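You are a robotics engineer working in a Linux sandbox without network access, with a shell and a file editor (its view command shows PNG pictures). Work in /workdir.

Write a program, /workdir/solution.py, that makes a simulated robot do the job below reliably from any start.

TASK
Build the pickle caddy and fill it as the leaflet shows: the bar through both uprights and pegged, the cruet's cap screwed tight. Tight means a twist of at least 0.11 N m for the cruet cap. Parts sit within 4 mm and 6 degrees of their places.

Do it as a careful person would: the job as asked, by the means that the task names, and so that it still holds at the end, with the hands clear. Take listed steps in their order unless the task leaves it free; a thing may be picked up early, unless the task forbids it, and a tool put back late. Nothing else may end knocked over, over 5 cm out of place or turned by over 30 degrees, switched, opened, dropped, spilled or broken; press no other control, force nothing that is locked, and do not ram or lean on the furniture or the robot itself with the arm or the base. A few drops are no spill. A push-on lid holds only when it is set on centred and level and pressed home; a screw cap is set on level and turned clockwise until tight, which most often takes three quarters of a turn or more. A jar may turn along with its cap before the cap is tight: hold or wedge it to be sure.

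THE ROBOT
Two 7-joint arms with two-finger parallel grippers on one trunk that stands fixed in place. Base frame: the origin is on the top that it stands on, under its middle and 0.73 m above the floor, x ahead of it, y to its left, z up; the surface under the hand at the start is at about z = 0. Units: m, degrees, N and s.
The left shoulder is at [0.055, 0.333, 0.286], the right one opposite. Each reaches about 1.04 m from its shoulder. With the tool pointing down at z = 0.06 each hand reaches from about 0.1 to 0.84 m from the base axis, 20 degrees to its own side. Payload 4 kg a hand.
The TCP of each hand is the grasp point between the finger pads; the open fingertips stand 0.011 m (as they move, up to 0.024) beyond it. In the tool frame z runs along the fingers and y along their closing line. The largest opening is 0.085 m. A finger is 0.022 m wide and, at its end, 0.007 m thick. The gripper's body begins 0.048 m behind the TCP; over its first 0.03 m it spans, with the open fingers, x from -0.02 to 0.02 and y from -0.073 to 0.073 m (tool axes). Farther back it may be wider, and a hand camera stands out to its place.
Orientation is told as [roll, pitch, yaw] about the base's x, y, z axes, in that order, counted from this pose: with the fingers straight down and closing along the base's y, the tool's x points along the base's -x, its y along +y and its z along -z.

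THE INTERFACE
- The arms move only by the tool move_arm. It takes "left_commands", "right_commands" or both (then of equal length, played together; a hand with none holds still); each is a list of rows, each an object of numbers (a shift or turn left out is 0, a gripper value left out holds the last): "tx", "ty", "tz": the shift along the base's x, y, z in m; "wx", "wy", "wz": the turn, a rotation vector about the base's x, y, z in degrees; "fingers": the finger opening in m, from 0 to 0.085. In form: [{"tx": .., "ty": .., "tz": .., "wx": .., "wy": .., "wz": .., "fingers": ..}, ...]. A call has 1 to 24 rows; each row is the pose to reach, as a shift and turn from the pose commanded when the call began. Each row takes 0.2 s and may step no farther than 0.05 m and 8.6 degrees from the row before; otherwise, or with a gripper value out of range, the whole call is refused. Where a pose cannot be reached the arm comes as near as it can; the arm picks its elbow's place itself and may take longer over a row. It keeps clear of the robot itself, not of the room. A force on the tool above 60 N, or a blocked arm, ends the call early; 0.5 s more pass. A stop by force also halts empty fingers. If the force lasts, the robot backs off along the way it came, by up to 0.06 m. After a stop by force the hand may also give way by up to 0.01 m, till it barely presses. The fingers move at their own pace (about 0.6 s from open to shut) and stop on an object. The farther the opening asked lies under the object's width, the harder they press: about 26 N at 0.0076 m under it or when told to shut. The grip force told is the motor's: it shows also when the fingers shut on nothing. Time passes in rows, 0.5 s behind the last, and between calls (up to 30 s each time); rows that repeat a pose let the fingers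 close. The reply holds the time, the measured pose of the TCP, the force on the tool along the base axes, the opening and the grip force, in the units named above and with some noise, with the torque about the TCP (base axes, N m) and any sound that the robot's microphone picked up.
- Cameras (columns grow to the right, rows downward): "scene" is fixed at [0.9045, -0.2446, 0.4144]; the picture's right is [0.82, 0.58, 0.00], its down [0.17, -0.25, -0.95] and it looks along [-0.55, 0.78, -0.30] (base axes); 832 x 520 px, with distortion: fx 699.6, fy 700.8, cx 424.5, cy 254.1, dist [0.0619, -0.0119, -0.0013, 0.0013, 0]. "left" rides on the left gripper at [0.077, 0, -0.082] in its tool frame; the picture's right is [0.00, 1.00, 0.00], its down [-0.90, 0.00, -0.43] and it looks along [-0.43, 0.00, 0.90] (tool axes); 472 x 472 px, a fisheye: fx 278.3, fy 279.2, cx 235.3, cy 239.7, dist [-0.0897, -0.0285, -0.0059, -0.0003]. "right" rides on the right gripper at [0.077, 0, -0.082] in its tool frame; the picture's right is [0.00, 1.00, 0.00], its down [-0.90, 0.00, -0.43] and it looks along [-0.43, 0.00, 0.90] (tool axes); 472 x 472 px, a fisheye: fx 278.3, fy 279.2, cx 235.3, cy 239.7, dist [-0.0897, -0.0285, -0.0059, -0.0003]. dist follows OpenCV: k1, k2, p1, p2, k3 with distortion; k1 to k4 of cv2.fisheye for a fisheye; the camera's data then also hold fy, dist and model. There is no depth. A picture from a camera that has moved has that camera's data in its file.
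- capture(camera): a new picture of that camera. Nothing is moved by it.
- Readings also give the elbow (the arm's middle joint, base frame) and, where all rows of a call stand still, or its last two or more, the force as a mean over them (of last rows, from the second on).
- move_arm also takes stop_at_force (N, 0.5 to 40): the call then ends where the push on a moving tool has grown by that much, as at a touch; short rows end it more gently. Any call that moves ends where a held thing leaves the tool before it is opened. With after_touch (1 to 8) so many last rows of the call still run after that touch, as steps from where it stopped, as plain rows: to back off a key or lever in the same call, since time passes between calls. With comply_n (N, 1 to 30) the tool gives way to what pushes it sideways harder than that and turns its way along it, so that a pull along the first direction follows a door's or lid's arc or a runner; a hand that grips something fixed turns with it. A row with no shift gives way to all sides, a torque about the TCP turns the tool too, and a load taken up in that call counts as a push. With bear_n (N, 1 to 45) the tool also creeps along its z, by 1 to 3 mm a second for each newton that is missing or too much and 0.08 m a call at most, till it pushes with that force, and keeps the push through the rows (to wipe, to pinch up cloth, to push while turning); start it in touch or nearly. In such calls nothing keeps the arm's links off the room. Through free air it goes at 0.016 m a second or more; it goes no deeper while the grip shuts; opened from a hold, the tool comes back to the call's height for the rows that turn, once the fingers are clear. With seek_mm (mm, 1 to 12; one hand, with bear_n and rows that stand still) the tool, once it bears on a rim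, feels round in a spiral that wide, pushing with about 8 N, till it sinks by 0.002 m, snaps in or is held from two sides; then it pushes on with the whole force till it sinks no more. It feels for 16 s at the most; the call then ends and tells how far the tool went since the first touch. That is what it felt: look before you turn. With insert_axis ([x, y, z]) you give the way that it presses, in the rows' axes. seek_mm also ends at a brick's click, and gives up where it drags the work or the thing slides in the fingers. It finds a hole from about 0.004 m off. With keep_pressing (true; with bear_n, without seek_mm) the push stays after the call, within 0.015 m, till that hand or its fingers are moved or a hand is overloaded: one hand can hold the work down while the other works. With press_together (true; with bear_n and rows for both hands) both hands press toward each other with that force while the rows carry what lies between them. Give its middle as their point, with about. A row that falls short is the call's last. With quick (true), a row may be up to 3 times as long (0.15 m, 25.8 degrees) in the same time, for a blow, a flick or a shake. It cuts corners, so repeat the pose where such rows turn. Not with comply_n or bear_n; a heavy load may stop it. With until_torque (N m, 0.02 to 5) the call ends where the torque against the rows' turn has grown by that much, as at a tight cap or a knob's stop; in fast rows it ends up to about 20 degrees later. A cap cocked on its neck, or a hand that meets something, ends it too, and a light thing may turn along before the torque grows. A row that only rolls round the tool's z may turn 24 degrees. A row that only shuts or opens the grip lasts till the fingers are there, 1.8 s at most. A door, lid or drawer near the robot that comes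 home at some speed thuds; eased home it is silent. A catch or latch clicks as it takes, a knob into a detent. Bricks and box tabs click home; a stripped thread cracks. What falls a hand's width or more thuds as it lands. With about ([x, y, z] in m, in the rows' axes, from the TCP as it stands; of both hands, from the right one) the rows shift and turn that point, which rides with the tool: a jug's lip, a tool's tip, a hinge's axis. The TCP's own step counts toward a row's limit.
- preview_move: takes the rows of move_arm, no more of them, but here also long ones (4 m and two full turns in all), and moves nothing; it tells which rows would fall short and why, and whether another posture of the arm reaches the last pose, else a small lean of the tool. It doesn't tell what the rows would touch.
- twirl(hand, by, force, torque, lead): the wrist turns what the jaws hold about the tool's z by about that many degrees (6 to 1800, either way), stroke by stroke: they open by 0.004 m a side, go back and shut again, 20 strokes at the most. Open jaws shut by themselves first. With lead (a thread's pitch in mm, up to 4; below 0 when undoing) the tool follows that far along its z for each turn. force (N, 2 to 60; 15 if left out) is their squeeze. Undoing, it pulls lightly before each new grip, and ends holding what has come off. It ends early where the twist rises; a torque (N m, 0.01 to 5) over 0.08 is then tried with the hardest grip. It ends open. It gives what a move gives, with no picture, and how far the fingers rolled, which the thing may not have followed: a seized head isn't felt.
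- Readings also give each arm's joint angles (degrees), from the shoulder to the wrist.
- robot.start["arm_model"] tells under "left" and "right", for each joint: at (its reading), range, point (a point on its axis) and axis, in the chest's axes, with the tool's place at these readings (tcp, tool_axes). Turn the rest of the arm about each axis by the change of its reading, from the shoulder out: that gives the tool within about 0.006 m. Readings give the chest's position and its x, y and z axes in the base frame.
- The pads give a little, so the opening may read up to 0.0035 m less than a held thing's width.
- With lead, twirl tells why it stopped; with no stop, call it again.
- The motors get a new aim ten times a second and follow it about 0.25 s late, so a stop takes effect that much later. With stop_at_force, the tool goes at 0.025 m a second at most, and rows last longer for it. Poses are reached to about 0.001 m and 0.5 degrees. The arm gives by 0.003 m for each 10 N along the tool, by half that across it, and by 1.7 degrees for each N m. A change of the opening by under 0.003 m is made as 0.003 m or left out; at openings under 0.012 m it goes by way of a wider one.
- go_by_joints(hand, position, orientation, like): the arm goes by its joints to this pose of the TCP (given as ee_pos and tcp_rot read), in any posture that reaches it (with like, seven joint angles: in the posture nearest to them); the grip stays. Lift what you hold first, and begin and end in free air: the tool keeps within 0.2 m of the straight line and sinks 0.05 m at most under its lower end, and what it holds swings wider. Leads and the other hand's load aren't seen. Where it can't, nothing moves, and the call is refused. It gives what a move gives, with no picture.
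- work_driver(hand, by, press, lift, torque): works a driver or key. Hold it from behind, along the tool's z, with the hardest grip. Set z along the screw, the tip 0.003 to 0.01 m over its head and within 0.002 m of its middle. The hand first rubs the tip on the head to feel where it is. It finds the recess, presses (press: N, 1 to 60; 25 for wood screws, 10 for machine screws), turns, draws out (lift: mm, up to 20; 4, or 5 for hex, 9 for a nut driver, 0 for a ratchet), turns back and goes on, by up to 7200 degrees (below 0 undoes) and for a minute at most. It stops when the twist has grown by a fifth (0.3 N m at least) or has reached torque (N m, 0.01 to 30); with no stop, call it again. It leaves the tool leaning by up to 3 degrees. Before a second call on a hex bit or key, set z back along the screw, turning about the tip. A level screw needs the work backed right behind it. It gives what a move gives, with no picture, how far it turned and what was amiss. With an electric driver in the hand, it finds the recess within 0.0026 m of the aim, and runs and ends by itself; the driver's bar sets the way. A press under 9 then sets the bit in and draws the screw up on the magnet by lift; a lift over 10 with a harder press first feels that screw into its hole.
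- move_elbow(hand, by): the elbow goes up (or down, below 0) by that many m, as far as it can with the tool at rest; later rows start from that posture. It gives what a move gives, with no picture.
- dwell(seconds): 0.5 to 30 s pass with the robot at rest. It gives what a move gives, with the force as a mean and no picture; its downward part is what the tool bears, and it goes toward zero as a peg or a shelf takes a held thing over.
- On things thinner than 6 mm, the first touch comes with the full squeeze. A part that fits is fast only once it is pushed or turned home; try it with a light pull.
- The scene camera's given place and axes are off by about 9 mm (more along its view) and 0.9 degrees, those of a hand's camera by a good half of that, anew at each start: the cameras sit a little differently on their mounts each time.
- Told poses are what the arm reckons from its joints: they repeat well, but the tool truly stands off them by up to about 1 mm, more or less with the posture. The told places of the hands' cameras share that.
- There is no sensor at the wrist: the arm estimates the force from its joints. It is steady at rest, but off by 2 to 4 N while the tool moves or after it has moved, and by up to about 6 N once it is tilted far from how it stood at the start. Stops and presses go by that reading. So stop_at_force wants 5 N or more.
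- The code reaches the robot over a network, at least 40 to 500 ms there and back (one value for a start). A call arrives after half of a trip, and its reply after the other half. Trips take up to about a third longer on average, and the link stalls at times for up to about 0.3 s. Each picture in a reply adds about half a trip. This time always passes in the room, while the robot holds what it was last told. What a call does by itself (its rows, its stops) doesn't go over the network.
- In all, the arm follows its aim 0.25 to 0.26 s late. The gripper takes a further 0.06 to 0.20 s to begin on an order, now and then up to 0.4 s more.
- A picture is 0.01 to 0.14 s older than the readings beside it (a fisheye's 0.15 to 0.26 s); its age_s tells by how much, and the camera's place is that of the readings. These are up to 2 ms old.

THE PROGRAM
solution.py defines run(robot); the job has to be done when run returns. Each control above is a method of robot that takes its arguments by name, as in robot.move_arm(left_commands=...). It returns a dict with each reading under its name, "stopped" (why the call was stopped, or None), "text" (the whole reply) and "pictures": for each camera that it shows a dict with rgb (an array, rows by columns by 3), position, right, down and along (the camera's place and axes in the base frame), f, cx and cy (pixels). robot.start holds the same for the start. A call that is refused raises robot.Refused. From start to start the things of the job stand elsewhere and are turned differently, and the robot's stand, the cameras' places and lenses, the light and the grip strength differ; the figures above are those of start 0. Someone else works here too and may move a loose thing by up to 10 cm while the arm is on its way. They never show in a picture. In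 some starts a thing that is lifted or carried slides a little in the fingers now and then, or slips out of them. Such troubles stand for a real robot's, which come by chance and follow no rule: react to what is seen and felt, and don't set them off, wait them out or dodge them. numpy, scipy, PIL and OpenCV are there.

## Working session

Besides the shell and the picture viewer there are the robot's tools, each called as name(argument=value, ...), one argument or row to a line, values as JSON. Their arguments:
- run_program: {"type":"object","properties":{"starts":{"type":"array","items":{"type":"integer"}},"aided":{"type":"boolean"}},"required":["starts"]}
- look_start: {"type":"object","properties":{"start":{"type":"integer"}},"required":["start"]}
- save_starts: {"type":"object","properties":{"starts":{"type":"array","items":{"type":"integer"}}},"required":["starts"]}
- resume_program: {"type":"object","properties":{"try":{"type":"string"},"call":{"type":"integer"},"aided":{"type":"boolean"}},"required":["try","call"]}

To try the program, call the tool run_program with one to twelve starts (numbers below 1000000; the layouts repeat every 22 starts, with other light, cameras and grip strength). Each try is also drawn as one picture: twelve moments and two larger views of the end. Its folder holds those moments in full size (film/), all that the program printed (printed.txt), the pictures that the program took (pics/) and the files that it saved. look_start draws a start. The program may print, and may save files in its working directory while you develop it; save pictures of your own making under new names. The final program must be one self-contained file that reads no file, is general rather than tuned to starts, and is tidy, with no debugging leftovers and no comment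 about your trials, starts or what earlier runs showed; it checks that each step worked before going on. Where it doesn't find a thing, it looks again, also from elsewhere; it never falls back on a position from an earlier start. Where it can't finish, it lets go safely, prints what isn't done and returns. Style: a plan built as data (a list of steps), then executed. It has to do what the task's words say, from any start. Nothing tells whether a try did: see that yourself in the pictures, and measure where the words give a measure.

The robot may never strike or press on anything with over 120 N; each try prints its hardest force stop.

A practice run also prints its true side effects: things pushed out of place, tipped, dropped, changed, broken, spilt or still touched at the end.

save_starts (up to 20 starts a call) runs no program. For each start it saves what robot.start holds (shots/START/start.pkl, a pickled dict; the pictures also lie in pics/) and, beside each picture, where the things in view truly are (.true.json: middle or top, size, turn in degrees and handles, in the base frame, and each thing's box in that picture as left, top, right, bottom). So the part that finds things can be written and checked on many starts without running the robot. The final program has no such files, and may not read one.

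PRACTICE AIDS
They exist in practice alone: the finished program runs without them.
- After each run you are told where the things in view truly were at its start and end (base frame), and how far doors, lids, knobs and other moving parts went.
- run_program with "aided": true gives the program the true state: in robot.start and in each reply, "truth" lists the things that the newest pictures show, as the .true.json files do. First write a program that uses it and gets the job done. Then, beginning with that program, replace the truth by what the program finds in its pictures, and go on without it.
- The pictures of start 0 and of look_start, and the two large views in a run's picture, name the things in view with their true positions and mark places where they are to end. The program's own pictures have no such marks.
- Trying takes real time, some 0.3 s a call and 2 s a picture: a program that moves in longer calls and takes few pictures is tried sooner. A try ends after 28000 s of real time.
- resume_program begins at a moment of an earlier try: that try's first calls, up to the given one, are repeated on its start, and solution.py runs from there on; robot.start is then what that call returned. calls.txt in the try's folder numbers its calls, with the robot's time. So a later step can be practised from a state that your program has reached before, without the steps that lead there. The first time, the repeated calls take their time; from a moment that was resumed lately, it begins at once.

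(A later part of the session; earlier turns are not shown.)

run_program(
  starts=[5,7,11,14,15,17,19,20,21,2,24,26],
  aided=true,
)

```text
start 5: the program ran to its end; ended at 961 s after 590 calls; force stops 0; side effects: none; picture: runs/026_start5/film.png
truly, at the start (base frame, m): caddy base middle [0.43, 0.686, 0.024], turned 87.0 degrees; white pickle crock middle [0.541, 0.471, 0.033], turned -96.0 degrees; blue pickle crock middle [0.379, 1.023, 0.034], turned 104.0 degrees; soy cruet middle [0.346, 0.266, 0.037], turned -144.0 degrees; chilli shaker middle [0.351, 0.913, 0.052], turned -130.0 degrees; caddy upright middle [0.44, 0.45, 0.085], turned 90.0 degrees; locking peg middle [0.47, 0.36, 0.038], turned 90.0 degrees; caddy upright middle [0.44, 0.85, 0.085], turned 90.0 degrees; locking peg middle [0.47, 0.94, 0.038], turned 90.0 degrees; carrying bar middle [0.246, 0.674, 0.02], turned 104.0 degrees; white crock lid middle [0.26, 0.313, 0.025], turned -88.0 degrees; blue crock lid middle [0.266, 0.892, 0.025], turned -61.0 degrees; cruet cap middle [0.236, 0.428, 0.026], turned -158.0 degrees; teal t-shirt middle [0.328, -0.09, 0.022], its own corners (two of the hem, then the upper outer ends) [[0.379, -0.067, 0.003], [0.324, -0.096, 0.002], [0.296, -0.028, 0.001], [0.372, -0.205, 0.002]], the middle of its top edge [0.283, -0.125, 0.002], 22% lying open; pickle caddy leaflet middle [0.091, 0.626, 0.133], turned 91.0 degrees; hand mill leaflet middle [-0.127, 0.87, 0.133], turned 90.0 degrees
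truly, at the end (base frame, m): caddy base middle [0.431, 0.687, 0.024], turned 87.0 degrees; white pickle crock middle [0.464, 0.649, 0.044], turned -80.0 degrees; blue pickle crock middle [0.468, 0.721, 0.044], turned 60.0 degrees; soy cruet middle [0.392, 0.652, 0.055], turned -136.0 degrees; chilli shaker middle [0.398, 0.726, 0.058], turned -151.0 degrees; caddy upright middle [0.436, 0.776, 0.091], turned 87.0 degrees; locking peg middle [0.437, 0.786, 0.154], turned 87.0 degrees; caddy upright middle [0.425, 0.598, 0.091], turned 87.0 degrees; locking peg middle [0.424, 0.589, 0.154], turned 86.0 degrees; carrying bar middle [0.43, 0.687, 0.142], turned 87.0 degrees; white crock lid middle [0.464, 0.649, 0.077], turned -60.0 degrees; blue crock lid middle [0.468, 0.722, 0.077], turned -46.0 degrees; cruet cap middle [0.392, 0.652, 0.094], turned 149.0 degrees; black board middle [0.37, 0.65, 0.015], turned 90.0 degrees; teal t-shirt middle [0.328, -0.09, 0.022], its own corners (two of the hem, then the upper outer ends) [[0.379, -0.067, 0.003], [0.324, -0.096, 0.002], [0.296, -0.028, 0.001], [0.372, -0.205, 0.002]], the middle of its top edge [0.283, -0.125, 0.002], 22% lying open; folded yellow t-shirt middle [0.385, -0.395, 0.031], turned 91.0 degrees
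cap: the cap is no longer where it was
the caddy is built and filled

start 7: the program ran to its end; ended at 959 s after 553 calls; force stops 0; side effects: none; picture: runs/026_start7/film.png
truly, at the start (base frame, m): caddy base middle [0.363, 0.609, 0.024], turned -95.0 degrees; white pickle crock middle [0.253, 0.405, 0.038], turned -65.0 degrees; blue pickle crock middle [0.492, 0.935, 0.033], turned -23.0 degrees; soy cruet middle [0.294, 0.21, 0.037], turned -93.0 degrees; chilli shaker middle [0.302, 0.898, 0.052], turned 142.0 degrees; caddy upright middle [0.39, 0.4, 0.085], turned 90.0 degrees; locking peg middle [0.42, 0.31, 0.038], turned 90.0 degrees; caddy upright middle [0.39, 0.8, 0.085], turned 90.0 degrees; locking peg middle [0.42, 0.89, 0.038], turned 90.0 degrees; carrying bar middle [0.218, 0.691, 0.02], turned -89.0 degrees; white crock lid middle [0.305, 0.284, 0.025], turned -93.0 degrees; blue crock lid middle [0.198, 0.863, 0.025], turned -175.0 degrees; cruet cap middle [0.151, 0.297, 0.014], turned -119.0 degrees; pickle caddy leaflet middle [0.046, 0.649, 0.133], turned 89.0 degrees; teal t-shirt middle [0.278, -0.14, 0.022], its own corners (two of the hem, then the upper outer ends) [[0.329, -0.117, 0.003], [0.274, -0.146, 0.002], [0.246, -0.078, 0.001], [0.322, -0.255, 0.002]], the middle of its top edge [0.233, -0.175, 0.002], 22% lying open; black board middle [0.32, 0.6, 0.015], turned 90.0 degrees
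truly, at the end (base frame, m): caddy base middle [0.364, 0.61, 0.024], turned -96.0 degrees; white pickle crock middle [0.333, 0.65, 0.044], turned -164.0 degrees; blue pickle crock middle [0.327, 0.578, 0.044], turned 22.0 degrees; soy cruet middle [0.404, 0.643, 0.055], turned -154.0 degrees; chilli shaker middle [0.397, 0.572, 0.058], turned 110.0 degrees; caddy upright middle [0.356, 0.522, 0.091], turned 85.0 degrees; locking peg middle [0.375, 0.71, 0.154], turned 84.0 degrees; caddy upright middle [0.373, 0.699, 0.091], turned 84.0 degrees; locking peg middle [0.355, 0.513, 0.154], turned 85.0 degrees; carrying bar middle [0.365, 0.612, 0.142], turned -96.0 degrees; white crock lid middle [0.333, 0.65, 0.077], turned -72.0 degrees; blue crock lid middle [0.326, 0.578, 0.077], turned 161.0 degrees; cruet cap middle [0.404, 0.643, 0.094], turned -178.0 degrees; black board middle [0.32, 0.6, 0.015], turned 90.0 degrees; teal t-shirt middle [0.278, -0.14, 0.022], its own corners (two of the hem, then the upper outer ends) [[0.329, -0.117, 0.003], [0.274, -0.146, 0.002], [0.246, -0.078, 0.001], [0.322, -0.255, 0.002]], the middle of its top edge [0.233, -0.175, 0.002], 22% lying open; folded yellow t-shirt middle [0.335, -0.445, 0.031], turned 91.0 degrees
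the caddy is built and filled

start 11: the program ran to its end; ended at 681 s after 357 calls; force stops 0; side effects: none; picture: runs/026_start11/film.png
truly, at the start (base frame, m): caddy base middle [0.341, 0.6, 0.024], turned 91.0 degrees; white pickle crock middle [0.491, 0.632, 0.033], turned 32.0 degrees; blue pickle crock middle [0.298, 0.772, 0.038], turned -29.0 degrees; soy cruet middle [0.455, 0.216, 0.037], turned -67.0 degrees; chilli shaker middle [0.358, 0.904, 0.052], turned -159.0 degrees; caddy upright middle [0.395, 0.401, 0.085], turned 91.0 degrees; locking peg middle [0.427, 0.312, 0.038], turned 91.0 degrees; caddy upright middle [0.386, 0.801, 0.085], turned 91.0 degrees; locking peg middle [0.414, 0.892, 0.038], turned 91.0 degrees; carrying bar middle [0.211, 0.598, 0.02], turned 91.0 degrees; white crock lid middle [0.303, 0.233, 0.023], turned -4.0 degrees; blue crock lid middle [0.215, 0.787, 0.025], turned 173.0 degrees; cruet cap middle [0.164, 0.355, 0.021], turned 170.0 degrees; folded yellow t-shirt middle [0.335, -0.445, 0.031], turned 91.0 degrees; pickle caddy leaflet middle [0.045, 0.6, 0.133], turned 90.0 degrees; black board middle [0.321, 0.6, 0.015], turned 91.0 degrees
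truly, at the end (base frame, m): caddy base middle [0.341, 0.601, 0.024], turned 91.0 degrees; white pickle crock middle [0.377, 0.567, 0.044], turned 31.0 degrees; blue pickle crock middle [0.375, 0.639, 0.044], turned -18.0 degrees; soy cruet middle [0.305, 0.565, 0.055], turned -47.0 degrees; chilli shaker middle [0.358, 0.904, 0.052], turned -159.0 degrees; caddy upright middle [0.339, 0.69, 0.091], turned 92.0 degrees; locking peg middle [0.427, 0.312, 0.038], turned 91.0 degrees; caddy upright middle [0.343, 0.512, 0.091], turned 91.0 degrees; locking peg middle [0.415, 0.892, 0.038], turned 91.0 degrees; carrying bar middle [0.211, 0.598, 0.02], turned 91.0 degrees; white crock lid middle [0.377, 0.566, 0.077], turned 71.0 degrees; blue crock lid middle [0.375, 0.639, 0.077], turned 152.0 degrees; cruet cap middle [0.164, 0.355, 0.021], turned 170.0 degrees; teal t-shirt middle [0.278, -0.14, 0.022], its own corners (two of the hem, then the upper outer ends) [[0.329, -0.117, 0.003], [0.274, -0.146, 0.002], [0.246, -0.078, 0.001], [0.322, -0.255, 0.002]], the middle of its top edge [0.233, -0.175, 0.002], 22% lying open; folded yellow t-shirt middle [0.335, -0.445, 0.031], turned 91.0 degrees; black board middle [0.321, 0.6, 0.015], turned 91.0 degrees
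cruet: the cruet is no longer where it was
cap: the hand was held up on its way to the cap
cap: the hand was held up on its way to the cap
cap: the hand was held up on its way to the cap
cap: the hand was held up on its way to the cap
cap: the hand was held up on its way to the cap
not done: cap, shaker, bar, peg 1, peg 2

start 14: the program ran to its end; ended at 1011 s after 622 calls; force stops 0; side effects: none; picture: runs/026_start14/film.png
truly, at the start (base frame, m): caddy base middle [0.417, 0.687, 0.024], turned 7.0 degrees; white pickle crock middle [0.363, 0.462, 0.038], turned 167.0 degrees; blue pickle crock middle [0.3, 1.023, 0.034], turned -39.0 degrees; soy cruet middle [0.319, 0.215, 0.023], turned -2.0 degrees; chilli shaker middle [0.321, 0.93, 0.052], turned 4.0 degrees; caddy upright middle [0.448, 0.447, 0.085], turned 90.0 degrees; locking peg middle [0.478, 0.357, 0.038], turned 90.0 degrees; caddy upright middle [0.447, 0.847, 0.085], turned 90.0 degrees; locking peg middle [0.477, 0.937, 0.038], turned 90.0 degrees; carrying bar middle [0.268, 0.647, 0.02], turned 90.0 degrees; white crock lid middle [0.267, 0.36, 0.025], turned -107.0 degrees; blue crock lid middle [0.193, 0.917, 0.013], turned -22.0 degrees; cruet cap middle [0.182, 0.408, 0.014], turned -82.0 degrees; pickle caddy leaflet middle [0.095, 0.65, 0.133], turned 90.0 degrees; teal t-shirt middle [0.328, -0.09, 0.022], its own corners (two of the hem, then the upper outer ends) [[0.379, -0.067, 0.003], [0.324, -0.096, 0.002], [0.296, -0.028, 0.001], [0.372, -0.205, 0.002]], the middle of its top edge [0.283, -0.125, 0.002], 22% lying open; black board middle [0.378, 0.647, 0.015], turned 90.0 degrees
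truly, at the end (base frame, m): caddy base middle [0.418, 0.689, 0.024], turned 7.0 degrees; white pickle crock middle [0.387, 0.651, 0.044], turned 157.0 degrees; blue pickle crock middle [0.458, 0.659, 0.044], turned -93.0 degrees; soy cruet middle [0.377, 0.721, 0.055], turned -118.0 degrees; chilli shaker middle [0.448, 0.73, 0.058], turned -49.0 degrees; caddy upright middle [0.506, 0.7, 0.091], turned 7.0 degrees; locking peg middle [0.319, 0.677, 0.154], turned -173.0 degrees; caddy upright middle [0.33, 0.679, 0.091], turned 7.0 degrees; locking peg middle [0.515, 0.701, 0.154], turned 7.0 degrees; carrying bar middle [0.417, 0.689, 0.142], turned -173.0 degrees; white crock lid middle [0.387, 0.651, 0.077], turned -89.0 degrees; blue crock lid middle [0.458, 0.658, 0.077], turned -50.0 degrees; cruet cap middle [0.377, 0.721, 0.094], turned -164.0 degrees; black board middle [0.378, 0.647, 0.015], turned 90.0 degrees; teal t-shirt middle [0.328, -0.09, 0.022], its own corners (two of the hem, then the upper outer ends) [[0.379, -0.067, 0.003], [0.324, -0.096, 0.002], [0.296, -0.028, 0.001], [0.372, -0.205, 0.002]], the middle of its top edge [0.283, -0.125, 0.002], 22% lying open; folded yellow t-shirt middle [0.385, -0.395, 0.031], turned 91.0 degrees
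the caddy is built and filled

start 15: the program ran to its end; ended at 825 s after 452 calls; force stops 0; side effects: none; picture: runs/026_start15/film.png
truly, at the start (base frame, m): caddy base middle [0.39, 0.65, 0.024], turned 90.0 degrees; white pickle crock middle [0.367, 0.423, 0.038], turned 12.0 degrees; blue pickle crock middle [0.541, 0.632, 0.033], turned -60.0 degrees; soy cruet middle [0.392, 0.228, 0.023], turned -177.0 degrees; chilli shaker middle [0.349, 0.834, 0.052], turned 118.0 degrees; caddy upright middle [0.44, 0.45, 0.085], turned 90.0 degrees; locking peg middle [0.47, 0.36, 0.038], turned 90.0 degrees; caddy upright middle [0.44, 0.85, 0.085], turned 90.0 degrees; locking peg middle [0.47, 0.94, 0.038], turned 90.0 degrees; carrying bar middle [0.242, 0.671, 0.02], turned 93.0 degrees; white crock lid middle [0.489, 0.268, 0.019], turned 11.0 degrees; blue crock lid middle [0.244, 0.97, 0.025], turned -38.0 degrees; cruet cap middle [0.206, 0.353, 0.02], turned 71.0 degrees; teal t-shirt middle [0.328, -0.09, 0.022], its own corners (two of the hem, then the upper outer ends) [[0.379, -0.067, 0.003], [0.324, -0.096, 0.002], [0.296, -0.028, 0.001], [0.372, -0.205, 0.002]], the middle of its top edge [0.283, -0.125, 0.002], 22% lying open; pickle caddy leaflet middle [0.102, 0.646, 0.133], turned 90.0 degrees; black board middle [0.37, 0.65, 0.015], turned 90.0 degrees
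truly, at the end (base frame, m): caddy base middle [0.39, 0.649, 0.024], turned 90.0 degrees; white pickle crock middle [0.426, 0.613, 0.044], turned 14.0 degrees; blue pickle crock middle [0.393, 0.454, 0.047], turned -69.0 degrees; soy cruet middle [0.392, 0.228, 0.023], turned -177.0 degrees; chilli shaker middle [0.349, 0.834, 0.052], turned 118.0 degrees; caddy upright middle [0.39, 0.561, 0.091], turned 90.0 degrees; locking peg middle [0.47, 0.36, 0.038], turned 90.0 degrees; caddy upright middle [0.39, 0.737, 0.091], turned -90.0 degrees; locking peg middle [0.47, 0.94, 0.038], turned 90.0 degrees; carrying bar middle [0.242, 0.671, 0.02], turned 93.0 degrees; white crock lid middle [0.489, 0.268, 0.019], turned 11.0 degrees; blue crock lid middle [0.244, 0.97, 0.025], turned -38.0 degrees; cruet cap middle [0.206, 0.353, 0.02], turned 71.0 degrees; black board middle [0.37, 0.65, 0.015], turned 90.0 degrees; teal t-shirt middle [0.328, -0.09, 0.022], its own corners (two of the hem, then the upper outer ends) [[0.379, -0.067, 0.003], [0.324, -0.096, 0.002], [0.296, -0.028, 0.001], [0.372, -0.205, 0.002]], the middle of its top edge [0.283, -0.125, 0.002], 22% lying open; folded yellow t-shirt middle [0.385, -0.395, 0.031], turned 91.0 degrees
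upright 2: the upright 2 hangs askew in the fingers
blue crock: the blue crock slipped out of the fingers
blue crock: the blue crock is not to be seen
blue crock: the blue crock is not to be seen
blue crock: the blue crock is not to be seen
blue crock: the blue crock is not to be seen
not done: blue crock, white lid, blue lid, cruet, cap, shaker, bar, peg 1, peg 2

start 17: the program ran to its end; ended at 886 s after 603 calls; force stops 0; side effects: none; picture: runs/026_start17/film.png
truly, at the start (base frame, m): caddy base middle [0.421, 0.609, 0.024], turned -111.0 degrees; white pickle crock middle [0.543, 0.427, 0.032], turned -115.0 degrees; blue pickle crock middle [0.512, 0.855, 0.038], turned 3.0 degrees; soy cruet middle [0.464, 0.233, 0.023], turned 0.0 degrees; chilli shaker middle [0.305, 0.872, 0.052], turned -175.0 degrees; caddy upright middle [0.44, 0.45, 0.085], turned 90.0 degrees; locking peg middle [0.47, 0.36, 0.038], turned 90.0 degrees; caddy upright middle [0.44, 0.85, 0.085], turned 90.0 degrees; locking peg middle [0.47, 0.94, 0.038], turned 90.0 degrees; carrying bar middle [0.26, 0.65, 0.02], turned 90.0 degrees; white crock lid middle [0.336, 0.268, 0.019], turned -175.0 degrees; blue crock lid middle [0.195, 0.935, 0.016], turned 143.0 degrees; cruet cap middle [0.178, 0.366, 0.014], turned -30.0 degrees; pickle caddy leaflet middle [0.094, 0.66, 0.133], turned 91.0 degrees; black board middle [0.37, 0.65, 0.015], turned 90.0 degrees; teal t-shirt middle [0.328, -0.09, 0.022], its own corners (two of the hem, then the upper outer ends) [[0.379, -0.067, 0.003], [0.324, -0.096, 0.002], [0.296, -0.028, 0.001], [0.372, -0.205, 0.002]], the middle of its top edge [0.283, -0.125, 0.002], 22% lying open
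truly, at the end (base frame, m): caddy base middle [0.422, 0.609, 0.024], turned -111.0 degrees; white pickle crock middle [0.403, 0.657, 0.044], turned -102.0 degrees; blue pickle crock middle [0.377, 0.588, 0.044], turned -62.0 degrees; soy cruet middle [0.468, 0.63, 0.055], turned -82.0 degrees; chilli shaker middle [0.445, 0.563, 0.058], turned 144.0 degrees; caddy upright middle [0.391, 0.526, 0.091], turned 69.0 degrees; locking peg middle [0.457, 0.703, 0.154], turned 69.0 degrees; caddy upright middle [0.454, 0.693, 0.091], turned 69.0 degrees; locking peg middle [0.388, 0.518, 0.154], turned 69.0 degrees; carrying bar middle [0.423, 0.611, 0.142], turned 69.0 degrees; white crock lid middle [0.403, 0.656, 0.077], turned -101.0 degrees; blue crock lid middle [0.378, 0.588, 0.077], turned 165.0 degrees; cruet cap middle [0.468, 0.63, 0.094], turned -157.0 degrees; black board middle [0.37, 0.65, 0.015], turned 90.0 degrees; teal t-shirt middle [0.328, -0.09, 0.022], its own corners (two of the hem, then the upper outer ends) [[0.379, -0.067, 0.003], [0.324, -0.096, 0.002], [0.296, -0.028, 0.001], [0.372, -0.205, 0.002]], the middle of its top edge [0.283, -0.125, 0.002], 22% lying open; folded yellow t-shirt middle [0.385, -0.395, 0.031], turned 91.0 degrees
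the caddy is built and filled

start 19: the program ran to its end; ended at 1107 s after 620 calls; force stops 0; side effects: none; picture: runs/026_start19/film.png
truly, at the start (base frame, m): caddy base middle [0.405, 0.65, 0.024], turned 90.0 degrees; white pickle crock middle [0.529, 0.615, 0.038], turned -20.0 degrees; blue pickle crock middle [0.346, 1.032, 0.032], turned 69.0 degrees; soy cruet middle [0.418, 0.22, 0.023], turned 174.0 degrees; chilli shaker middle [0.379, 0.908, 0.052], turned -45.0 degrees; caddy upright middle [0.454, 0.449, 0.085], turned 90.0 degrees; locking peg middle [0.483, 0.359, 0.038], turned 90.0 degrees; caddy upright middle [0.457, 0.849, 0.085], turned 90.0 degrees; locking peg middle [0.487, 0.939, 0.038], turned 90.0 degrees; carrying bar middle [0.257, 0.602, 0.02], turned -100.0 degrees; white crock lid middle [0.344, 0.33, 0.025], turned -32.0 degrees; blue crock lid middle [0.254, 0.942, 0.025], turned 164.0 degrees; cruet cap middle [0.235, 0.339, 0.026], turned 94.0 degrees; black board middle [0.385, 0.65, 0.015], turned 90.0 degrees; teal t-shirt middle [0.328, -0.09, 0.022], its own corners (two of the hem, then the upper outer ends) [[0.379, -0.067, 0.003], [0.324, -0.096, 0.002], [0.296, -0.028, 0.001], [0.372, -0.205, 0.002]], the middle of its top edge [0.283, -0.125, 0.002], 22% lying open; pickle caddy leaflet middle [0.092, 0.622, 0.133], turned 91.0 degrees
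truly, at the end (base frame, m): caddy base middle [0.404, 0.651, 0.024], turned 89.0 degrees; white pickle crock middle [0.44, 0.615, 0.044], turned -23.0 degrees; blue pickle crock middle [0.44, 0.688, 0.044], turned 55.0 degrees; soy cruet middle [0.368, 0.615, 0.055], turned 73.0 degrees; chilli shaker middle [0.369, 0.687, 0.058], turned -65.0 degrees; caddy upright middle [0.403, 0.562, 0.091], turned 89.0 degrees; locking peg middle [0.405, 0.749, 0.154], turned 90.0 degrees; caddy upright middle [0.406, 0.74, 0.091], turned 89.0 degrees; locking peg middle [0.403, 0.552, 0.154], turned 89.0 degrees; carrying bar middle [0.405, 0.65, 0.142], turned -90.0 degrees; white crock lid middle [0.439, 0.615, 0.077], turned -13.0 degrees; blue crock lid middle [0.441, 0.688, 0.077], turned 151.0 degrees; cruet cap middle [0.368, 0.615, 0.094], turned -114.0 degrees; black board middle [0.385, 0.65, 0.015], turned 90.0 degrees; teal t-shirt middle [0.328, -0.09, 0.022], its own corners (two of the hem, then the upper outer ends) [[0.379, -0.067, 0.003], [0.324, -0.096, 0.002], [0.296, -0.028, 0.001], [0.372, -0.205, 0.002]], the middle of its top edge [0.283, -0.125, 0.002], 22% lying open; folded yellow t-shirt middle [0.385, -0.395, 0.031], turned 91.0 degrees
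white lid: the white lid is no longer where it was
the caddy is built and filled

start 20: the program ran to its end; ended at 914 s after 583 calls; force stops 0; side effects: none; picture: runs/026_start20/film.png
truly, at the start (base frame, m): caddy base middle [0.39, 0.65, 0.024], turned 90.0 degrees; white pickle crock middle [0.515, 0.585, 0.038], turned -105.0 degrees; blue pickle crock middle [0.452, 1.022, 0.035], turned -66.0 degrees; soy cruet middle [0.36, 0.328, 0.049], turned -22.0 degrees; chilli shaker middle [0.42, 0.899, 0.052], turned -35.0 degrees; caddy upright middle [0.44, 0.45, 0.085], turned 90.0 degrees; locking peg middle [0.47, 0.36, 0.038], turned 90.0 degrees; caddy upright middle [0.44, 0.85, 0.085], turned 90.0 degrees; locking peg middle [0.47, 0.94, 0.038], turned 90.0 degrees; carrying bar middle [0.266, 0.605, 0.02], turned -86.0 degrees; white crock lid middle [0.495, 0.273, 0.02], turned 0.0 degrees; blue crock lid middle [0.226, 0.939, 0.025], turned 133.0 degrees; cruet cap middle [0.178, 0.372, 0.014], turned 101.0 degrees; pickle caddy leaflet middle [0.089, 0.632, 0.133], turned 92.0 degrees; teal t-shirt middle [0.328, -0.09, 0.022], its own corners (two of the hem, then the upper outer ends) [[0.379, -0.067, 0.003], [0.324, -0.096, 0.002], [0.296, -0.028, 0.001], [0.372, -0.205, 0.002]], the middle of its top edge [0.283, -0.125, 0.002], 22% lying open; black board middle [0.37, 0.65, 0.015], turned 90.0 degrees
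truly, at the end (base frame, m): caddy base middle [0.39, 0.65, 0.024], turned 90.0 degrees; white pickle crock middle [0.425, 0.615, 0.044], turned -90.0 degrees; blue pickle crock middle [0.426, 0.687, 0.044], turned -62.0 degrees; soy cruet middle [0.354, 0.614, 0.055], turned -84.0 degrees; chilli shaker middle [0.354, 0.687, 0.058], turned -53.0 degrees; caddy upright middle [0.39, 0.562, 0.091], turned 90.0 degrees; locking peg middle [0.389, 0.551, 0.154], turned 90.0 degrees; caddy upright middle [0.39, 0.739, 0.091], turned 90.0 degrees; locking peg middle [0.39, 0.749, 0.154], turned 90.0 degrees; carrying bar middle [0.39, 0.65, 0.142], turned -90.0 degrees; white crock lid middle [0.425, 0.615, 0.077], turned 62.0 degrees; blue crock lid middle [0.425, 0.687, 0.077], turned 108.0 degrees; cruet cap middle [0.354, 0.614, 0.094], turned -18.0 degrees; black board middle [0.37, 0.65, 0.015], turned 90.0 degrees; teal t-shirt middle [0.328, -0.09, 0.022], its own corners (two of the hem, then the upper outer ends) [[0.379, -0.067, 0.003], [0.324, -0.096, 0.002], [0.296, -0.028, 0.001], [0.372, -0.205, 0.002]], the middle of its top edge [0.283, -0.125, 0.002], 22% lying open; folded yellow t-shirt middle [0.385, -0.395, 0.031], turned 91.0 degrees
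the caddy is built and filled

start 21: the program ran to its end; ended at 1028 s after 618 calls; force stops 0; side effects: none; picture: runs/026_start21/film.png
truly, at the start (base frame, m): caddy base middle [0.39, 0.55, 0.024], turned 90.0 degrees; white pickle crock middle [0.347, 0.347, 0.038], turned 28.0 degrees; blue pickle crock middle [0.541, 0.803, 0.033], turned 151.0 degrees; soy cruet middle [0.474, 0.167, 0.037], turned -154.0 degrees; chilli shaker middle [0.512, 0.894, 0.052], turned -69.0 degrees; caddy upright middle [0.44, 0.35, 0.085], turned 90.0 degrees; locking peg middle [0.47, 0.26, 0.038], turned 90.0 degrees; caddy upright middle [0.44, 0.75, 0.085], turned 90.0 degrees; locking peg middle [0.47, 0.84, 0.038], turned 90.0 degrees; carrying bar middle [0.26, 0.55, 0.02], turned 90.0 degrees; white crock lid middle [0.378, 0.244, 0.025], turned -59.0 degrees; blue crock lid middle [0.288, 0.779, 0.025], turned 32.0 degrees; cruet cap middle [0.225, 0.281, 0.026], turned -48.0 degrees; black board middle [0.37, 0.55, 0.015], turned 90.0 degrees; teal t-shirt middle [0.328, -0.19, 0.022], its own corners (two of the hem, then the upper outer ends) [[0.379, -0.167, 0.003], [0.324, -0.196, 0.002], [0.296, -0.128, 0.001], [0.372, -0.305, 0.002]], the middle of its top edge [0.283, -0.225, 0.002], 22% lying open; pickle caddy leaflet middle [0.091, 0.643, 0.133], turned 88.0 degrees
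truly, at the end (base frame, m): caddy base middle [0.389, 0.552, 0.024], turned 90.0 degrees; white pickle crock middle [0.424, 0.516, 0.044], turned 52.0 degrees; blue pickle crock middle [0.424, 0.589, 0.044], turned -171.0 degrees; soy cruet middle [0.353, 0.516, 0.055], turned -96.0 degrees; chilli shaker middle [0.354, 0.588, 0.058], turned -91.0 degrees; caddy upright middle [0.388, 0.463, 0.091], turned 90.0 degrees; locking peg middle [0.391, 0.652, 0.154], turned 90.0 degrees; caddy upright middle [0.39, 0.641, 0.091], turned 90.0 degrees; locking peg middle [0.388, 0.455, 0.154], turned 90.0 degrees; carrying bar middle [0.389, 0.554, 0.142], turned 89.0 degrees; white crock lid middle [0.423, 0.515, 0.077], turned -13.0 degrees; blue crock lid middle [0.424, 0.589, 0.077], turned 28.0 degrees; cruet cap middle [0.353, 0.516, 0.094], turned 39.0 degrees; black board middle [0.37, 0.55, 0.015], turned 90.0 degrees; teal t-shirt middle [0.328, -0.19, 0.022], its own corners (two of the hem, then the upper outer ends) [[0.379, -0.167, 0.003], [0.324, -0.196, 0.002], [0.296, -0.128, 0.001], [0.372, -0.305, 0.002]], the middle of its top edge [0.283, -0.225, 0.002], 22% lying open; pickle caddy leaflet middle [0.091, 0.643, 0.133], turned 88.0 degrees
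the caddy is built and filled

start 2: the program ran to its end; ended at 903 s after 643 calls; force stops 0; side effects: none; picture: runs/026_start2/film.png
truly, at the start (base frame, m): caddy base middle [0.381, 0.657, 0.024], turned 95.0 degrees; white pickle crock middle [0.239, 0.504, 0.038], turned 91.0 degrees; blue pickle crock middle [0.276, 0.832, 0.038], turned -172.0 degrees; soy cruet middle [0.266, 0.4, 0.049], turned 88.0 degrees; chilli shaker middle [0.411, 0.902, 0.052], turned -34.0 degrees; caddy upright middle [0.354, 0.492, 0.085], turned 91.0 degrees; locking peg middle [0.386, 0.402, 0.038], turned 91.0 degrees; caddy upright middle [0.345, 0.892, 0.085], turned 91.0 degrees; locking peg middle [0.372, 0.982, 0.038], turned 91.0 degrees; carrying bar middle [0.169, 0.687, 0.02], turned 91.0 degrees; white crock lid middle [0.385, 0.321, 0.021], turned 113.0 degrees; blue crock lid middle [0.099, 1.003, 0.019], turned -22.0 degrees; cruet cap middle [0.167, 0.476, 0.026], turned -95.0 degrees; pickle caddy leaflet middle [-0.005, 0.694, 0.133], turned 91.0 degrees; teal t-shirt middle [0.228, -0.04, 0.022], its own corners (two of the hem, then the upper outer ends) [[0.279, -0.017, 0.003], [0.224, -0.046, 0.002], [0.196, 0.022, 0.001], [0.272, -0.155, 0.002]], the middle of its top edge [0.183, -0.075, 0.002], 22% lying open; black board middle [0.279, 0.69, 0.015], turned 91.0 degrees
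truly, at the end (base frame, m): caddy base middle [0.382, 0.659, 0.024], turned 95.0 degrees; white pickle crock middle [0.421, 0.626, 0.044], turned 93.0 degrees; blue pickle crock middle [0.414, 0.698, 0.044], turned -154.0 degrees; soy cruet middle [0.35, 0.619, 0.055], turned -81.0 degrees; chilli shaker middle [0.343, 0.692, 0.058], turned -32.0 degrees; caddy upright middle [0.374, 0.747, 0.091], turned 95.0 degrees; locking peg middle [0.39, 0.56, 0.154], turned 94.0 degrees; caddy upright middle [0.389, 0.57, 0.091], turned 95.0 degrees; locking peg middle [0.373, 0.757, 0.154], turned 95.0 degrees; carrying bar middle [0.381, 0.658, 0.142], turned 95.0 degrees; white crock lid middle [0.42, 0.627, 0.077], turned 163.0 degrees; blue crock lid middle [0.414, 0.698, 0.077], turned -56.0 degrees; cruet cap middle [0.35, 0.619, 0.094], turned -43.0 degrees; black board middle [0.279, 0.69, 0.015], turned 91.0 degrees; folded yellow t-shirt middle [0.285, -0.345, 0.031], turned 91.0 degrees; folded yellow t-shirt middle [0.275, -0.349, 0.01], turned 89.0 degrees
the caddy is built and filled

start 24: the program ran to its end; ended at 972 s after 676 calls; force stops 0; side effects: none; picture: runs/026_start24/film.png
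truly, at the start (base frame, m): caddy base middle [0.381, 0.657, 0.024], turned 95.0 degrees; white pickle crock middle [0.239, 0.504, 0.038], turned 91.0 degrees; blue pickle crock middle [0.276, 0.832, 0.038], turned -172.0 degrees; soy cruet middle [0.266, 0.4, 0.049], turned 88.0 degrees; chilli shaker middle [0.411, 0.902, 0.052], turned -34.0 degrees; caddy upright middle [0.354, 0.492, 0.085], turned 91.0 degrees; locking peg middle [0.386, 0.402, 0.038], turned 91.0 degrees; caddy upright middle [0.345, 0.892, 0.085], turned 91.0 degrees; locking peg middle [0.372, 0.982, 0.038], turned 91.0 degrees; carrying bar middle [0.169, 0.687, 0.02], turned 91.0 degrees; white crock lid middle [0.385, 0.321, 0.021], turned 113.0 degrees; blue crock lid middle [0.099, 1.003, 0.019], turned -22.0 degrees; cruet cap middle [0.167, 0.476, 0.026], turned -95.0 degrees; teal t-shirt middle [0.228, -0.04, 0.022], its own corners (two of the hem, then the upper outer ends) [[0.279, -0.017, 0.003], [0.224, -0.046, 0.002], [0.196, 0.022, 0.001], [0.272, -0.155, 0.002]], the middle of its top edge [0.183, -0.075, 0.002], 22% lying open; black board middle [0.279, 0.69, 0.015], turned 91.0 degrees
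truly, at the end (base frame, m): caddy base middle [0.38, 0.659, 0.024], turned 95.0 degrees; white pickle crock middle [0.418, 0.626, 0.044], turned 81.0 degrees; blue pickle crock middle [0.413, 0.699, 0.044], turned -165.0 degrees; soy cruet middle [0.348, 0.619, 0.055], turned -155.0 degrees; chilli shaker middle [0.342, 0.692, 0.058], turned -50.0 degrees; caddy upright middle [0.373, 0.748, 0.091], turned 95.0 degrees; locking peg middle [0.388, 0.561, 0.154], turned 94.0 degrees; caddy upright middle [0.388, 0.57, 0.091], turned 95.0 degrees; locking peg middle [0.372, 0.758, 0.154], turned 95.0 degrees; carrying bar middle [0.38, 0.659, 0.142], turned 95.0 degrees; white crock lid middle [0.418, 0.625, 0.077], turned 171.0 degrees; blue crock lid middle [0.413, 0.699, 0.077], turned -68.0 degrees; cruet cap middle [0.348, 0.619, 0.094], turned -103.0 degrees; black board middle [0.279, 0.69, 0.015], turned 91.0 degrees; folded yellow t-shirt middle [0.285, -0.345, 0.031], turned 91.0 degrees; folded yellow t-shirt middle [0.275, -0.349, 0.01], turned 89.0 degrees
blue lid: the blue lid is no longer where it was
the caddy is built and filled

start 26: the program ran to its end; ended at 1089 s after 698 calls; force stops 0; side effects: none; picture: runs/026_start26/film.png
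truly, at the start (base frame, m): caddy base middle [0.466, 0.584, 0.024], turned 99.0 degrees; white pickle crock middle [0.325, 0.465, 0.038], turned 90.0 degrees; blue pickle crock middle [0.31, 0.873, 0.038], turned 101.0 degrees; soy cruet middle [0.352, 0.265, 0.037], turned 88.0 degrees; chilli shaker middle [0.304, 0.942, 0.052], turned 21.0 degrees; caddy upright middle [0.44, 0.45, 0.085], turned 90.0 degrees; locking peg middle [0.47, 0.36, 0.038], turned 90.0 degrees; caddy upright middle [0.44, 0.85, 0.085], turned 90.0 degrees; locking peg middle [0.47, 0.94, 0.038], turned 90.0 degrees; carrying bar middle [0.26, 0.65, 0.02], turned 90.0 degrees; white crock lid middle [0.311, 0.341, 0.025], turned 8.0 degrees; blue crock lid middle [0.196, 0.964, 0.019], turned -42.0 degrees; cruet cap middle [0.205, 0.335, 0.02], turned 98.0 degrees; black board middle [0.37, 0.65, 0.015], turned 90.0 degrees; teal t-shirt middle [0.328, -0.09, 0.022], its own corners (two of the hem, then the upper outer ends) [[0.379, -0.067, 0.003], [0.324, -0.096, 0.002], [0.296, -0.028, 0.001], [0.372, -0.205, 0.002]], the middle of its top edge [0.283, -0.125, 0.002], 22% lying open; pickle caddy leaflet middle [0.104, 0.661, 0.133], turned 91.0 degrees
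truly, at the end (base frame, m): caddy base middle [0.466, 0.585, 0.024], turned 99.0 degrees; white pickle crock middle [0.507, 0.555, 0.044], turned 97.0 degrees; blue pickle crock middle [0.496, 0.627, 0.044], turned 98.0 degrees; soy cruet middle [0.436, 0.544, 0.055], turned -84.0 degrees; chilli shaker middle [0.426, 0.616, 0.058], turned -22.0 degrees; caddy upright middle [0.453, 0.672, 0.091], turned 98.0 degrees; locking peg middle [0.453, 0.681, 0.154], turned 99.0 degrees; caddy upright middle [0.479, 0.497, 0.091], turned 99.0 degrees; locking peg middle [0.481, 0.486, 0.154], turned 98.0 degrees; carrying bar middle [0.467, 0.584, 0.142], turned 98.0 degrees; white crock lid middle [0.507, 0.556, 0.077], turned 39.0 degrees; blue crock lid middle [0.495, 0.627, 0.077], turned -45.0 degrees; cruet cap middle [0.436, 0.544, 0.094], turned -38.0 degrees; black board middle [0.37, 0.65, 0.015], turned 90.0 degrees; teal t-shirt middle [0.328, -0.09, 0.022], its own corners (two of the hem, then the upper outer ends) [[0.379, -0.067, 0.003], [0.324, -0.096, 0.002], [0.296, -0.028, 0.001], [0.372, -0.205, 0.002]], the middle of its top edge [0.283, -0.125, 0.002], 22% lying open; folded yellow t-shirt middle [0.385, -0.395, 0.031], turned 91.0 degrees
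upright 2: the upright 2 slipped out of the fingers
upright 2: the upright 2 hangs askew in the fingers
the caddy is built and filled
```

```bash
cd /workdir; cat lg.sh; echo; grep -n "STEP\|TROUBLE\|FAILED" runs/026_start11/log.txt | head -60; echo; awk '/==== STEP cap/,0' runs/026_start11/log.txt | cut -c1-260 | head -70
```

```text
#!/bin/bash
# lg.sh RUN FROMPATTERN NLINES [full]
f=$(ls -d /workdir/runs/$1/log.txt 2>/dev/null || ls -d /workdir/runs/$1*/log.txt | head -1)
grep -m1 -A"$3" -e "$2" "$f" | { if [ -z "$4" ]; then grep -v "dwel\|capt"; else cat; fi; } | sed -E 's/ \(-?[0-9]+( -?[0-9]+){6}\)//; s/-0\.0+([ )])/0\1/g; s/([ (])0\.0+([ )])/\10\2/g' | cut -c1-${W:-190}

52:==== STEP upright 1 call 35 t52
95:==== STEP upright 2 call 65 t122
132:==== STEP white crock call 91 t164
192:==== STEP blue crock call 135 t242
227:==== STEP white lid call 159 t283
289:==== STEP blue lid call 205 t353
326:==== STEP cruet call 231 t393
339:!!!! TROUBLE the cruet is no longer where it was
383:==== STEP cap call 271 t465
399:!!!! TROUBLE the hand was held up on its way to the cap
421:!!!! TROUBLE the hand was held up on its way to the cap
443:!!!! TROUBLE the hand was held up on its way to the cap
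465:!!!! TROUBLE the hand was held up on its way to the cap
487:!!!! TROUBLE the hand was held up on its way to the cap
492:==== FAILED cap t679

==== STEP cap call 271 t465
FIND_STRAYS set()
  #272 move 14  t469 (202.5 370.3 149.7) (17.1 -5.6 128.9) F(0.2 -1.5 -0.7) T(0.29 0.14 -0.06) op55.2 (-44 11 -30 136 4 53 62) 
  #273 dwel 0 second=0.5 t470 (203.0 370.7 149.7) (17.2 -5.5 129.0) F(0.3 -2.3 -0.4) T(0.37 0.10 -0.05) op55.2 (-44 11 -30 136 4 53 62) 
  #274 capt
  #275 move 14  t474 (204.1 370.0 150.5) (-8.6 -15.7 -128.6) F(-1.0 -2.4 -1.2) T(0.29 0.02 -0.07) op55.2 (-29 9 -12 136 0 53 -34) 
  #276 dwel 0 second=0.5 t475 (203.6 370.1 150.2) (-8.6 -15.8 -128.7) F(-0.1 -1.7 -1.6) T(0.26 0.13 -0.03) op55.2 (-29 9 -12 136 0 53 -33) 
  #277 capt
LOCATE 0.72 cap (163.8 355.1 19.9) T41.6 err(-0.2 0.1 -1.1) trueT36 sc(71 70 30 28 34 73) cpu1
SET_RIGHT cap
  #278 move 20  t488 (300.0 850.2 279.6) (0.1 0.2 -10.3) F(-0.4 -1.5 -0.4) T(0.22 -0.25 -0.03) op55.2 (-56 39 21 58 -13 86 -96) 
  #279 move R 24  t494 (202.7 265.2 116.0) (-13.6 -5.1 -170.8) F(-0.3 -1.1 1.3) T(0.20 -0.11 -0.06) op49.9 (61 46 -19 78 4 47 -67) 
  #280 move R 4  t495 (169.2 333.2 86.6) (-16.4 -5.7 164.9) F(-0.4 -0.9 0.5) T(0.19 -0.01 -0.10) op49.9 (75 50 -6 74 1 39 -95) 
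  #281 move 0 by=0.1 t496 (300.5 849.8 279.9) (0.2 0.2 -10.4) F(-0.9 -1.4 -0.7) T(0.21 -0.30 -0.04) op55.2 (-56 38 21 58 -13 86 -96) ['right hand out of reach, approached as far as the arm can: row 1']
  #282 move R 1  t497 (168.5 336.6 76.5) (-15.9 -5.9 164.4) F(-1.1 0.0 0.7) T(0.10 -0.20 0.01) op49.9 (75 52 -6 73 0 39 -95) 
  #283 move R 8 stop_a=8 t498 (168.1 337.2 75.3) (-15.9 -5.9 164.4) F(-0.5 0.7 0.6) T(0.08 -0.06 0.07) op49.9 (76 52 -6 73 0 39 -95) ["right hand out of reach, approached as far as the arm can: row 1 (row 1: the arm would meet the robot's body; short by 0.003 
!!!! TROUBLE the hand was held up on its way to the cap
  #284 move R 2  t500 (167.8 329.1 104.2) (-15.9 -5.9 164.4) F(-1.3 -0.8 -0.1) T(0.35 -0.21 -0.06) op50.4 (75 48 -6 74 0 42 -95) 
  #285 move R 8  t501 (168.3 329.4 140.3) (-16.0 -5.9 164.4) F(0.3 0.9 -0.5) T(0.02 -0.11 0.00) op50.4 (75 46 -6 71 0 46 -95) ['right hand out of reach, approached as far as the arm can: row 2 (row 2: the arm would meet the other arm; short by 0.008 m and 0.0 
  #286 move R 24  t506 (406.3 -184.8 309.0) (-1.3 -0.6 -19.5) F(-0.8 0.3 -0.7) T(-0.01 -0.36 0.15) op49.9 (-23 20 -64 93 20 79 117) 
  #287 move R 3  t508 (400.7 -220.2 330.5) (-0.2 0.2 0.1) F(-1.2 0.1 0.4) T(0.04 -0.09 -0.06) op50.4 (-36 19 -73 93 19 82 142) 
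RECOVER 
  #288 move 3  t509 (300.4 849.9 310.2) (0.2 0.2 -10.3) F(-0.2 -1.4 -1.2) T(0.33 -0.08 -0.06) op55.2 (-56 38 21 53 -13 91 -97) 
FIND_STRAYS set()
  #289 move 16  t513 (202.7 371.0 149.6) (-16.7 -6.8 -89.0) F(-0.6 -0.8 -0.4) T(0.16 0.04 0.11) op55.2 (-22 9 -4 136 -1 53 -71) 
  #290 dwel 0 second=0.5 t514 (202.7 371.4 149.5) (-16.7 -6.9 -88.8) F(-0.7 -0.8 -0.7) T(0.22 0.01 0.03) op55.2 (-22 9 -4 136 -1 53 -71) 
  #291 capt
  #292 move 8  t517 (202.7 338.5 149.7) (-14.4 -10.9 -148.8) F(0.3 -3.0 0.2) T(0.68 0.17 -0.01) op55.2 (-10 8 -18 138 9 52 -45) 
  #293 dwel 0 second=0.5 t518 (203.0 338.5 149.7) (-14.4 -10.9 -148.6) F(0.3 -2.9 0.7) T(0.72 0.15 -0.01) op55.2 (-10 8 -18 137 9 52 -45) 
  #294 capt
LOCATE 0.77 cap (163.6 354.6 19.3) T42.5 err(-0.4 -0.4 -1.7) trueT36 sc(39 77 35 33 32 77) cpu1
SET_RIGHT cap
  #295 move 20  t529 (300.0 850.0 280.4) (-0.4 -0.2 -9.8) F(-1.5 -2.0 -1.5) T(0.32 -0.31 0.01) op55.2 (-55 39 22 57 -14 87 -96) 
  #296 move R 24  t536 (207.3 266.7 115.8) (-13.3 -4.2 -167.2) F(-1.6 -0.3 1.1) T(0.14 -0.45 0.07) op50.4 (62 46 -16 77 2 49 -62) 
  #297 move R 4  t538 (168.9 334.7 86.7) (-14.6 -4.3 168.5) F(-1.1 0.9 1.1) T(-0.21 -0.27 0.00) op49.9 (76 51 -5 70 -1 44 -90) 
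  #298 move 0 by=0.1 t538 (300.0 849.8 280.1) (-0.3 -0.2 -9.9) F(-0.8 -1.7 -1.2) T(0.30 -0.15 0.02) op55.2 (-55 39 22 57 -14 87 -96) ['right hand out of reach, approached as far as the arm can: row 1']
  #299 move R 1  t540 (168.3 338.2 77.2) (-15.1 -4.8 168.6) F(-1.5 -0.7 0.6) T(0.10 -0.41 0.06) op50.4 (76 52 -5 71 -1 42 -90) 
  #300 move R 9 stop_a=8 t541 (168.1 338.8 73.4) (-15.0 -4.7 168.5) F(-0.9 0.1 1.9) T(0.02 -0.21 0.14) op50.4 (76 53 -5 71 -1 42 -90) ["right hand out of reach, approached as far as the arm can: row 2 (row 2: the arm would meet the robot's body; short by 0.006
!!!! TROUBLE the hand was held up on its way to the cap
  #301 move R 2  t543 (168.8 331.7 102.9) (-15.0 -4.7 168.6) F(-1.1 0.7 0.5) T(-0.10 -0.27 0.07) op50.4 (76 50 -5 71 -1 44 -90) 
  #302 move R 8  t544 (168.6 331.2 134.1) (-15.0 -4.7 168.5) F(-0.6 -0.6 -0.2) T(0.15 -0.13 -0.03) op50.4 (76 47 -5 69 -1 48 -90) ['right hand out of reach, approached as far as the arm can: row 2 (row 2: the arm would meet the other arm; short by 0.012 m and 
  #303 move R 24  t550 (406.9 -183.5 309.5) (-1.3 -0.4 -19.2) F(0.1 -0.5 0.0) T(0.19 0.01 -0.12) op49.9 (-20 19 -58 93 17 78 120) 
  #304 move R 3  t551 (400.1 -219.9 330.1) (0.0 0.1 0.0) F(-0.7 0.9 -0.3) T(0.08 -0.01 -0.06) op49.9 (-33 16 -65 93 15 80 146) 
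RECOVER 
  #305 move 2  t552 (299.6 850.1 310.4) (-0.3 -0.2 -9.9) F(-1.1 -1.0 -0.8) T(0.24 -0.07 0.10) op55.2 (-56 39 23 52 -14 92 -97) 
FIND_STRAYS set()
  #306 move 16  t556 (202.7 370.9 149.3) (-16.6 -6.3 -89.4) F(-0.4 -1.1 -1.3) T(0.43 0.13 -0.08) op55.2 (-20 9 -2 136 -1 53 -71) 
  #307 dwel 0 second=0.5 t557 (203.3 371.0 149.3) (-16.6 -6.4 -89.2) F(0.3 -1.1 -1.6) T(0.46 0.22 -0.11) op55.2 (-20 9 -2 136 -1 53 -71) 
  #308 capt
  #309 move 8  t560 (201.9 338.5 148.3) (-14.5 -11.1 -148.6) F(0.8 -1.9 0.3) T(0.22 0.21 0.02) op55.2 (-12 9 -20 138 9 52 -46) 
  #310 dwel 0 second=0.5 t561 (202.0 338.8 148.4) (-14.5 -11.1 -148.4) F(1.1 -1.7 0.6) T(0.18 0.23 0.03) op55.2 (-12 9 -20 138 9 52 -45) 
  #311 capt
LOCATE 0.79 cap (163.8 354.7 19.5) T42.7 err(-0.2 -0.3 -1.5) trueT36 sc(79 79 35 34 32 79) cpu1
SET_RIGHT cap
  #312 move 20  t573 (299.9 850.1 280.3) (-0.2 0.0 -10.1) F(-1.6 -1.4 -1.5) T(0.40 -0.16 -0.02) op55.2 (-55 39 23 57 -14 86 -96) 
  #313 move R 24  t579 (203.9 265.5 115.9) (-13.8 -4.2 -167.9) F(-1.5 0.2 0.1) T(-0.15 -0.19 -0.08) op50.4 (64 45 -13 78 -2 47 -60) 
  #314 move R 4  t581 (168.8 334.4 85.5) (-16.1 -4.7 167.5) F(-1.9 1.3 0.3) T(-0.10 -0.46 0.06) op49.9 (78 50 -1 73 -5 40 -88) 
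  #315 move 0 by=0.1 t582 (300.4 849.7 280.5) (-0.1 0.0 -10.2) F(-1.4 -1.9 -1.4) T(0.48 -0.12 -0.02) op55.2 (-55 39 23 57 -14 86 -96) ['right hand out of reach, approached as far as the arm can: row 1']
  #316 move R 1  t583 (168.6 337.4 76.7) (-15.7 -4.6 167.5) F(-0.2 0.7 0.2) T(0.06 -0.11 0.13) op49.9 (78 52 -1 72 -5 41 -88) 
  #317 move R 8 stop_a=8 t584 (168.3 336.9 75.3) (-15.8 -4.6 167.5) F(-0.9 0.4 0.7) T(0.12 -0.20 0.01) op50.4 (78 52 -1 72 -5 40 -88) ["right hand out of reach, approached as far as the arm can: row 1 (row 1: the arm would meet the robot's body; short by 0.004
!!!! TROUBLE the hand was held up on its way to the cap
  #318 move R 2  t585 (168.8 327.8 104.3) (-15.8 -4.6 167.5) F(-1.6 -0.3 0.4) T(0.01 -0.21 -0.07) op49.9 (78 48 -1 73 -5 43 -88) 
  #319 move R 8  t586 (169.0 328.5 138.7) (-15.7 -4.6 167.5) F(-0.8 0.1 0.7) T(-0.04 -0.16 -0.25) op49.9 (78 46 -0 71 -5 47 -89) ['right hand out of reach, approached as far as the arm can: row 2 (row 2: the arm would meet the other arm; short by 0.01 m and 0.
  #320 move R 24  t591 (405.9 -183.8 309.6) (-1.7 -0.3 -19.3) F(-1.4 -0.6 0.7) T(0.13 -0.19 -0.16) op50.4 (-14 16 -50 93 14 78 123) 
  #321 move R 3  t592 (399.5 -220.1 330.0) (0.1 -0.4 0.2) F(-1.1 -0.5 -0.7) T(0.09 -0.33 -0.04) op49.9 (-27 12 -54 94 10 79 152) 
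RECOVER 
  #322 move 3  t594 (299.8 849.9 310.9) (-0.1 0.1 -10.2) F(0.1 0.0 -1.4) T(0.27 0.03 -0.10) op55.2 (-55 39 24 52 -14 92 -96) 
FIND_STRAYS set()
  #323 move 16  t598 (202.8 371.0 149.4) (-16.5 -7.0 -88.8) F(-1.0 -2.0 -1.1) T(0.58 0.10 0.04) op55.2 (-20 9 -1 136 -1 53 -70) 
  #324 dwel 0 second=0.5 t599 (202.8 371.0 149.3) (-16.5 -6.9 -88.8) F(0.2 -1.8 -1.3) T(0.47 0.19 -0.01) op55.2 (-20 9 -1 136 -1 53 -70) 
```

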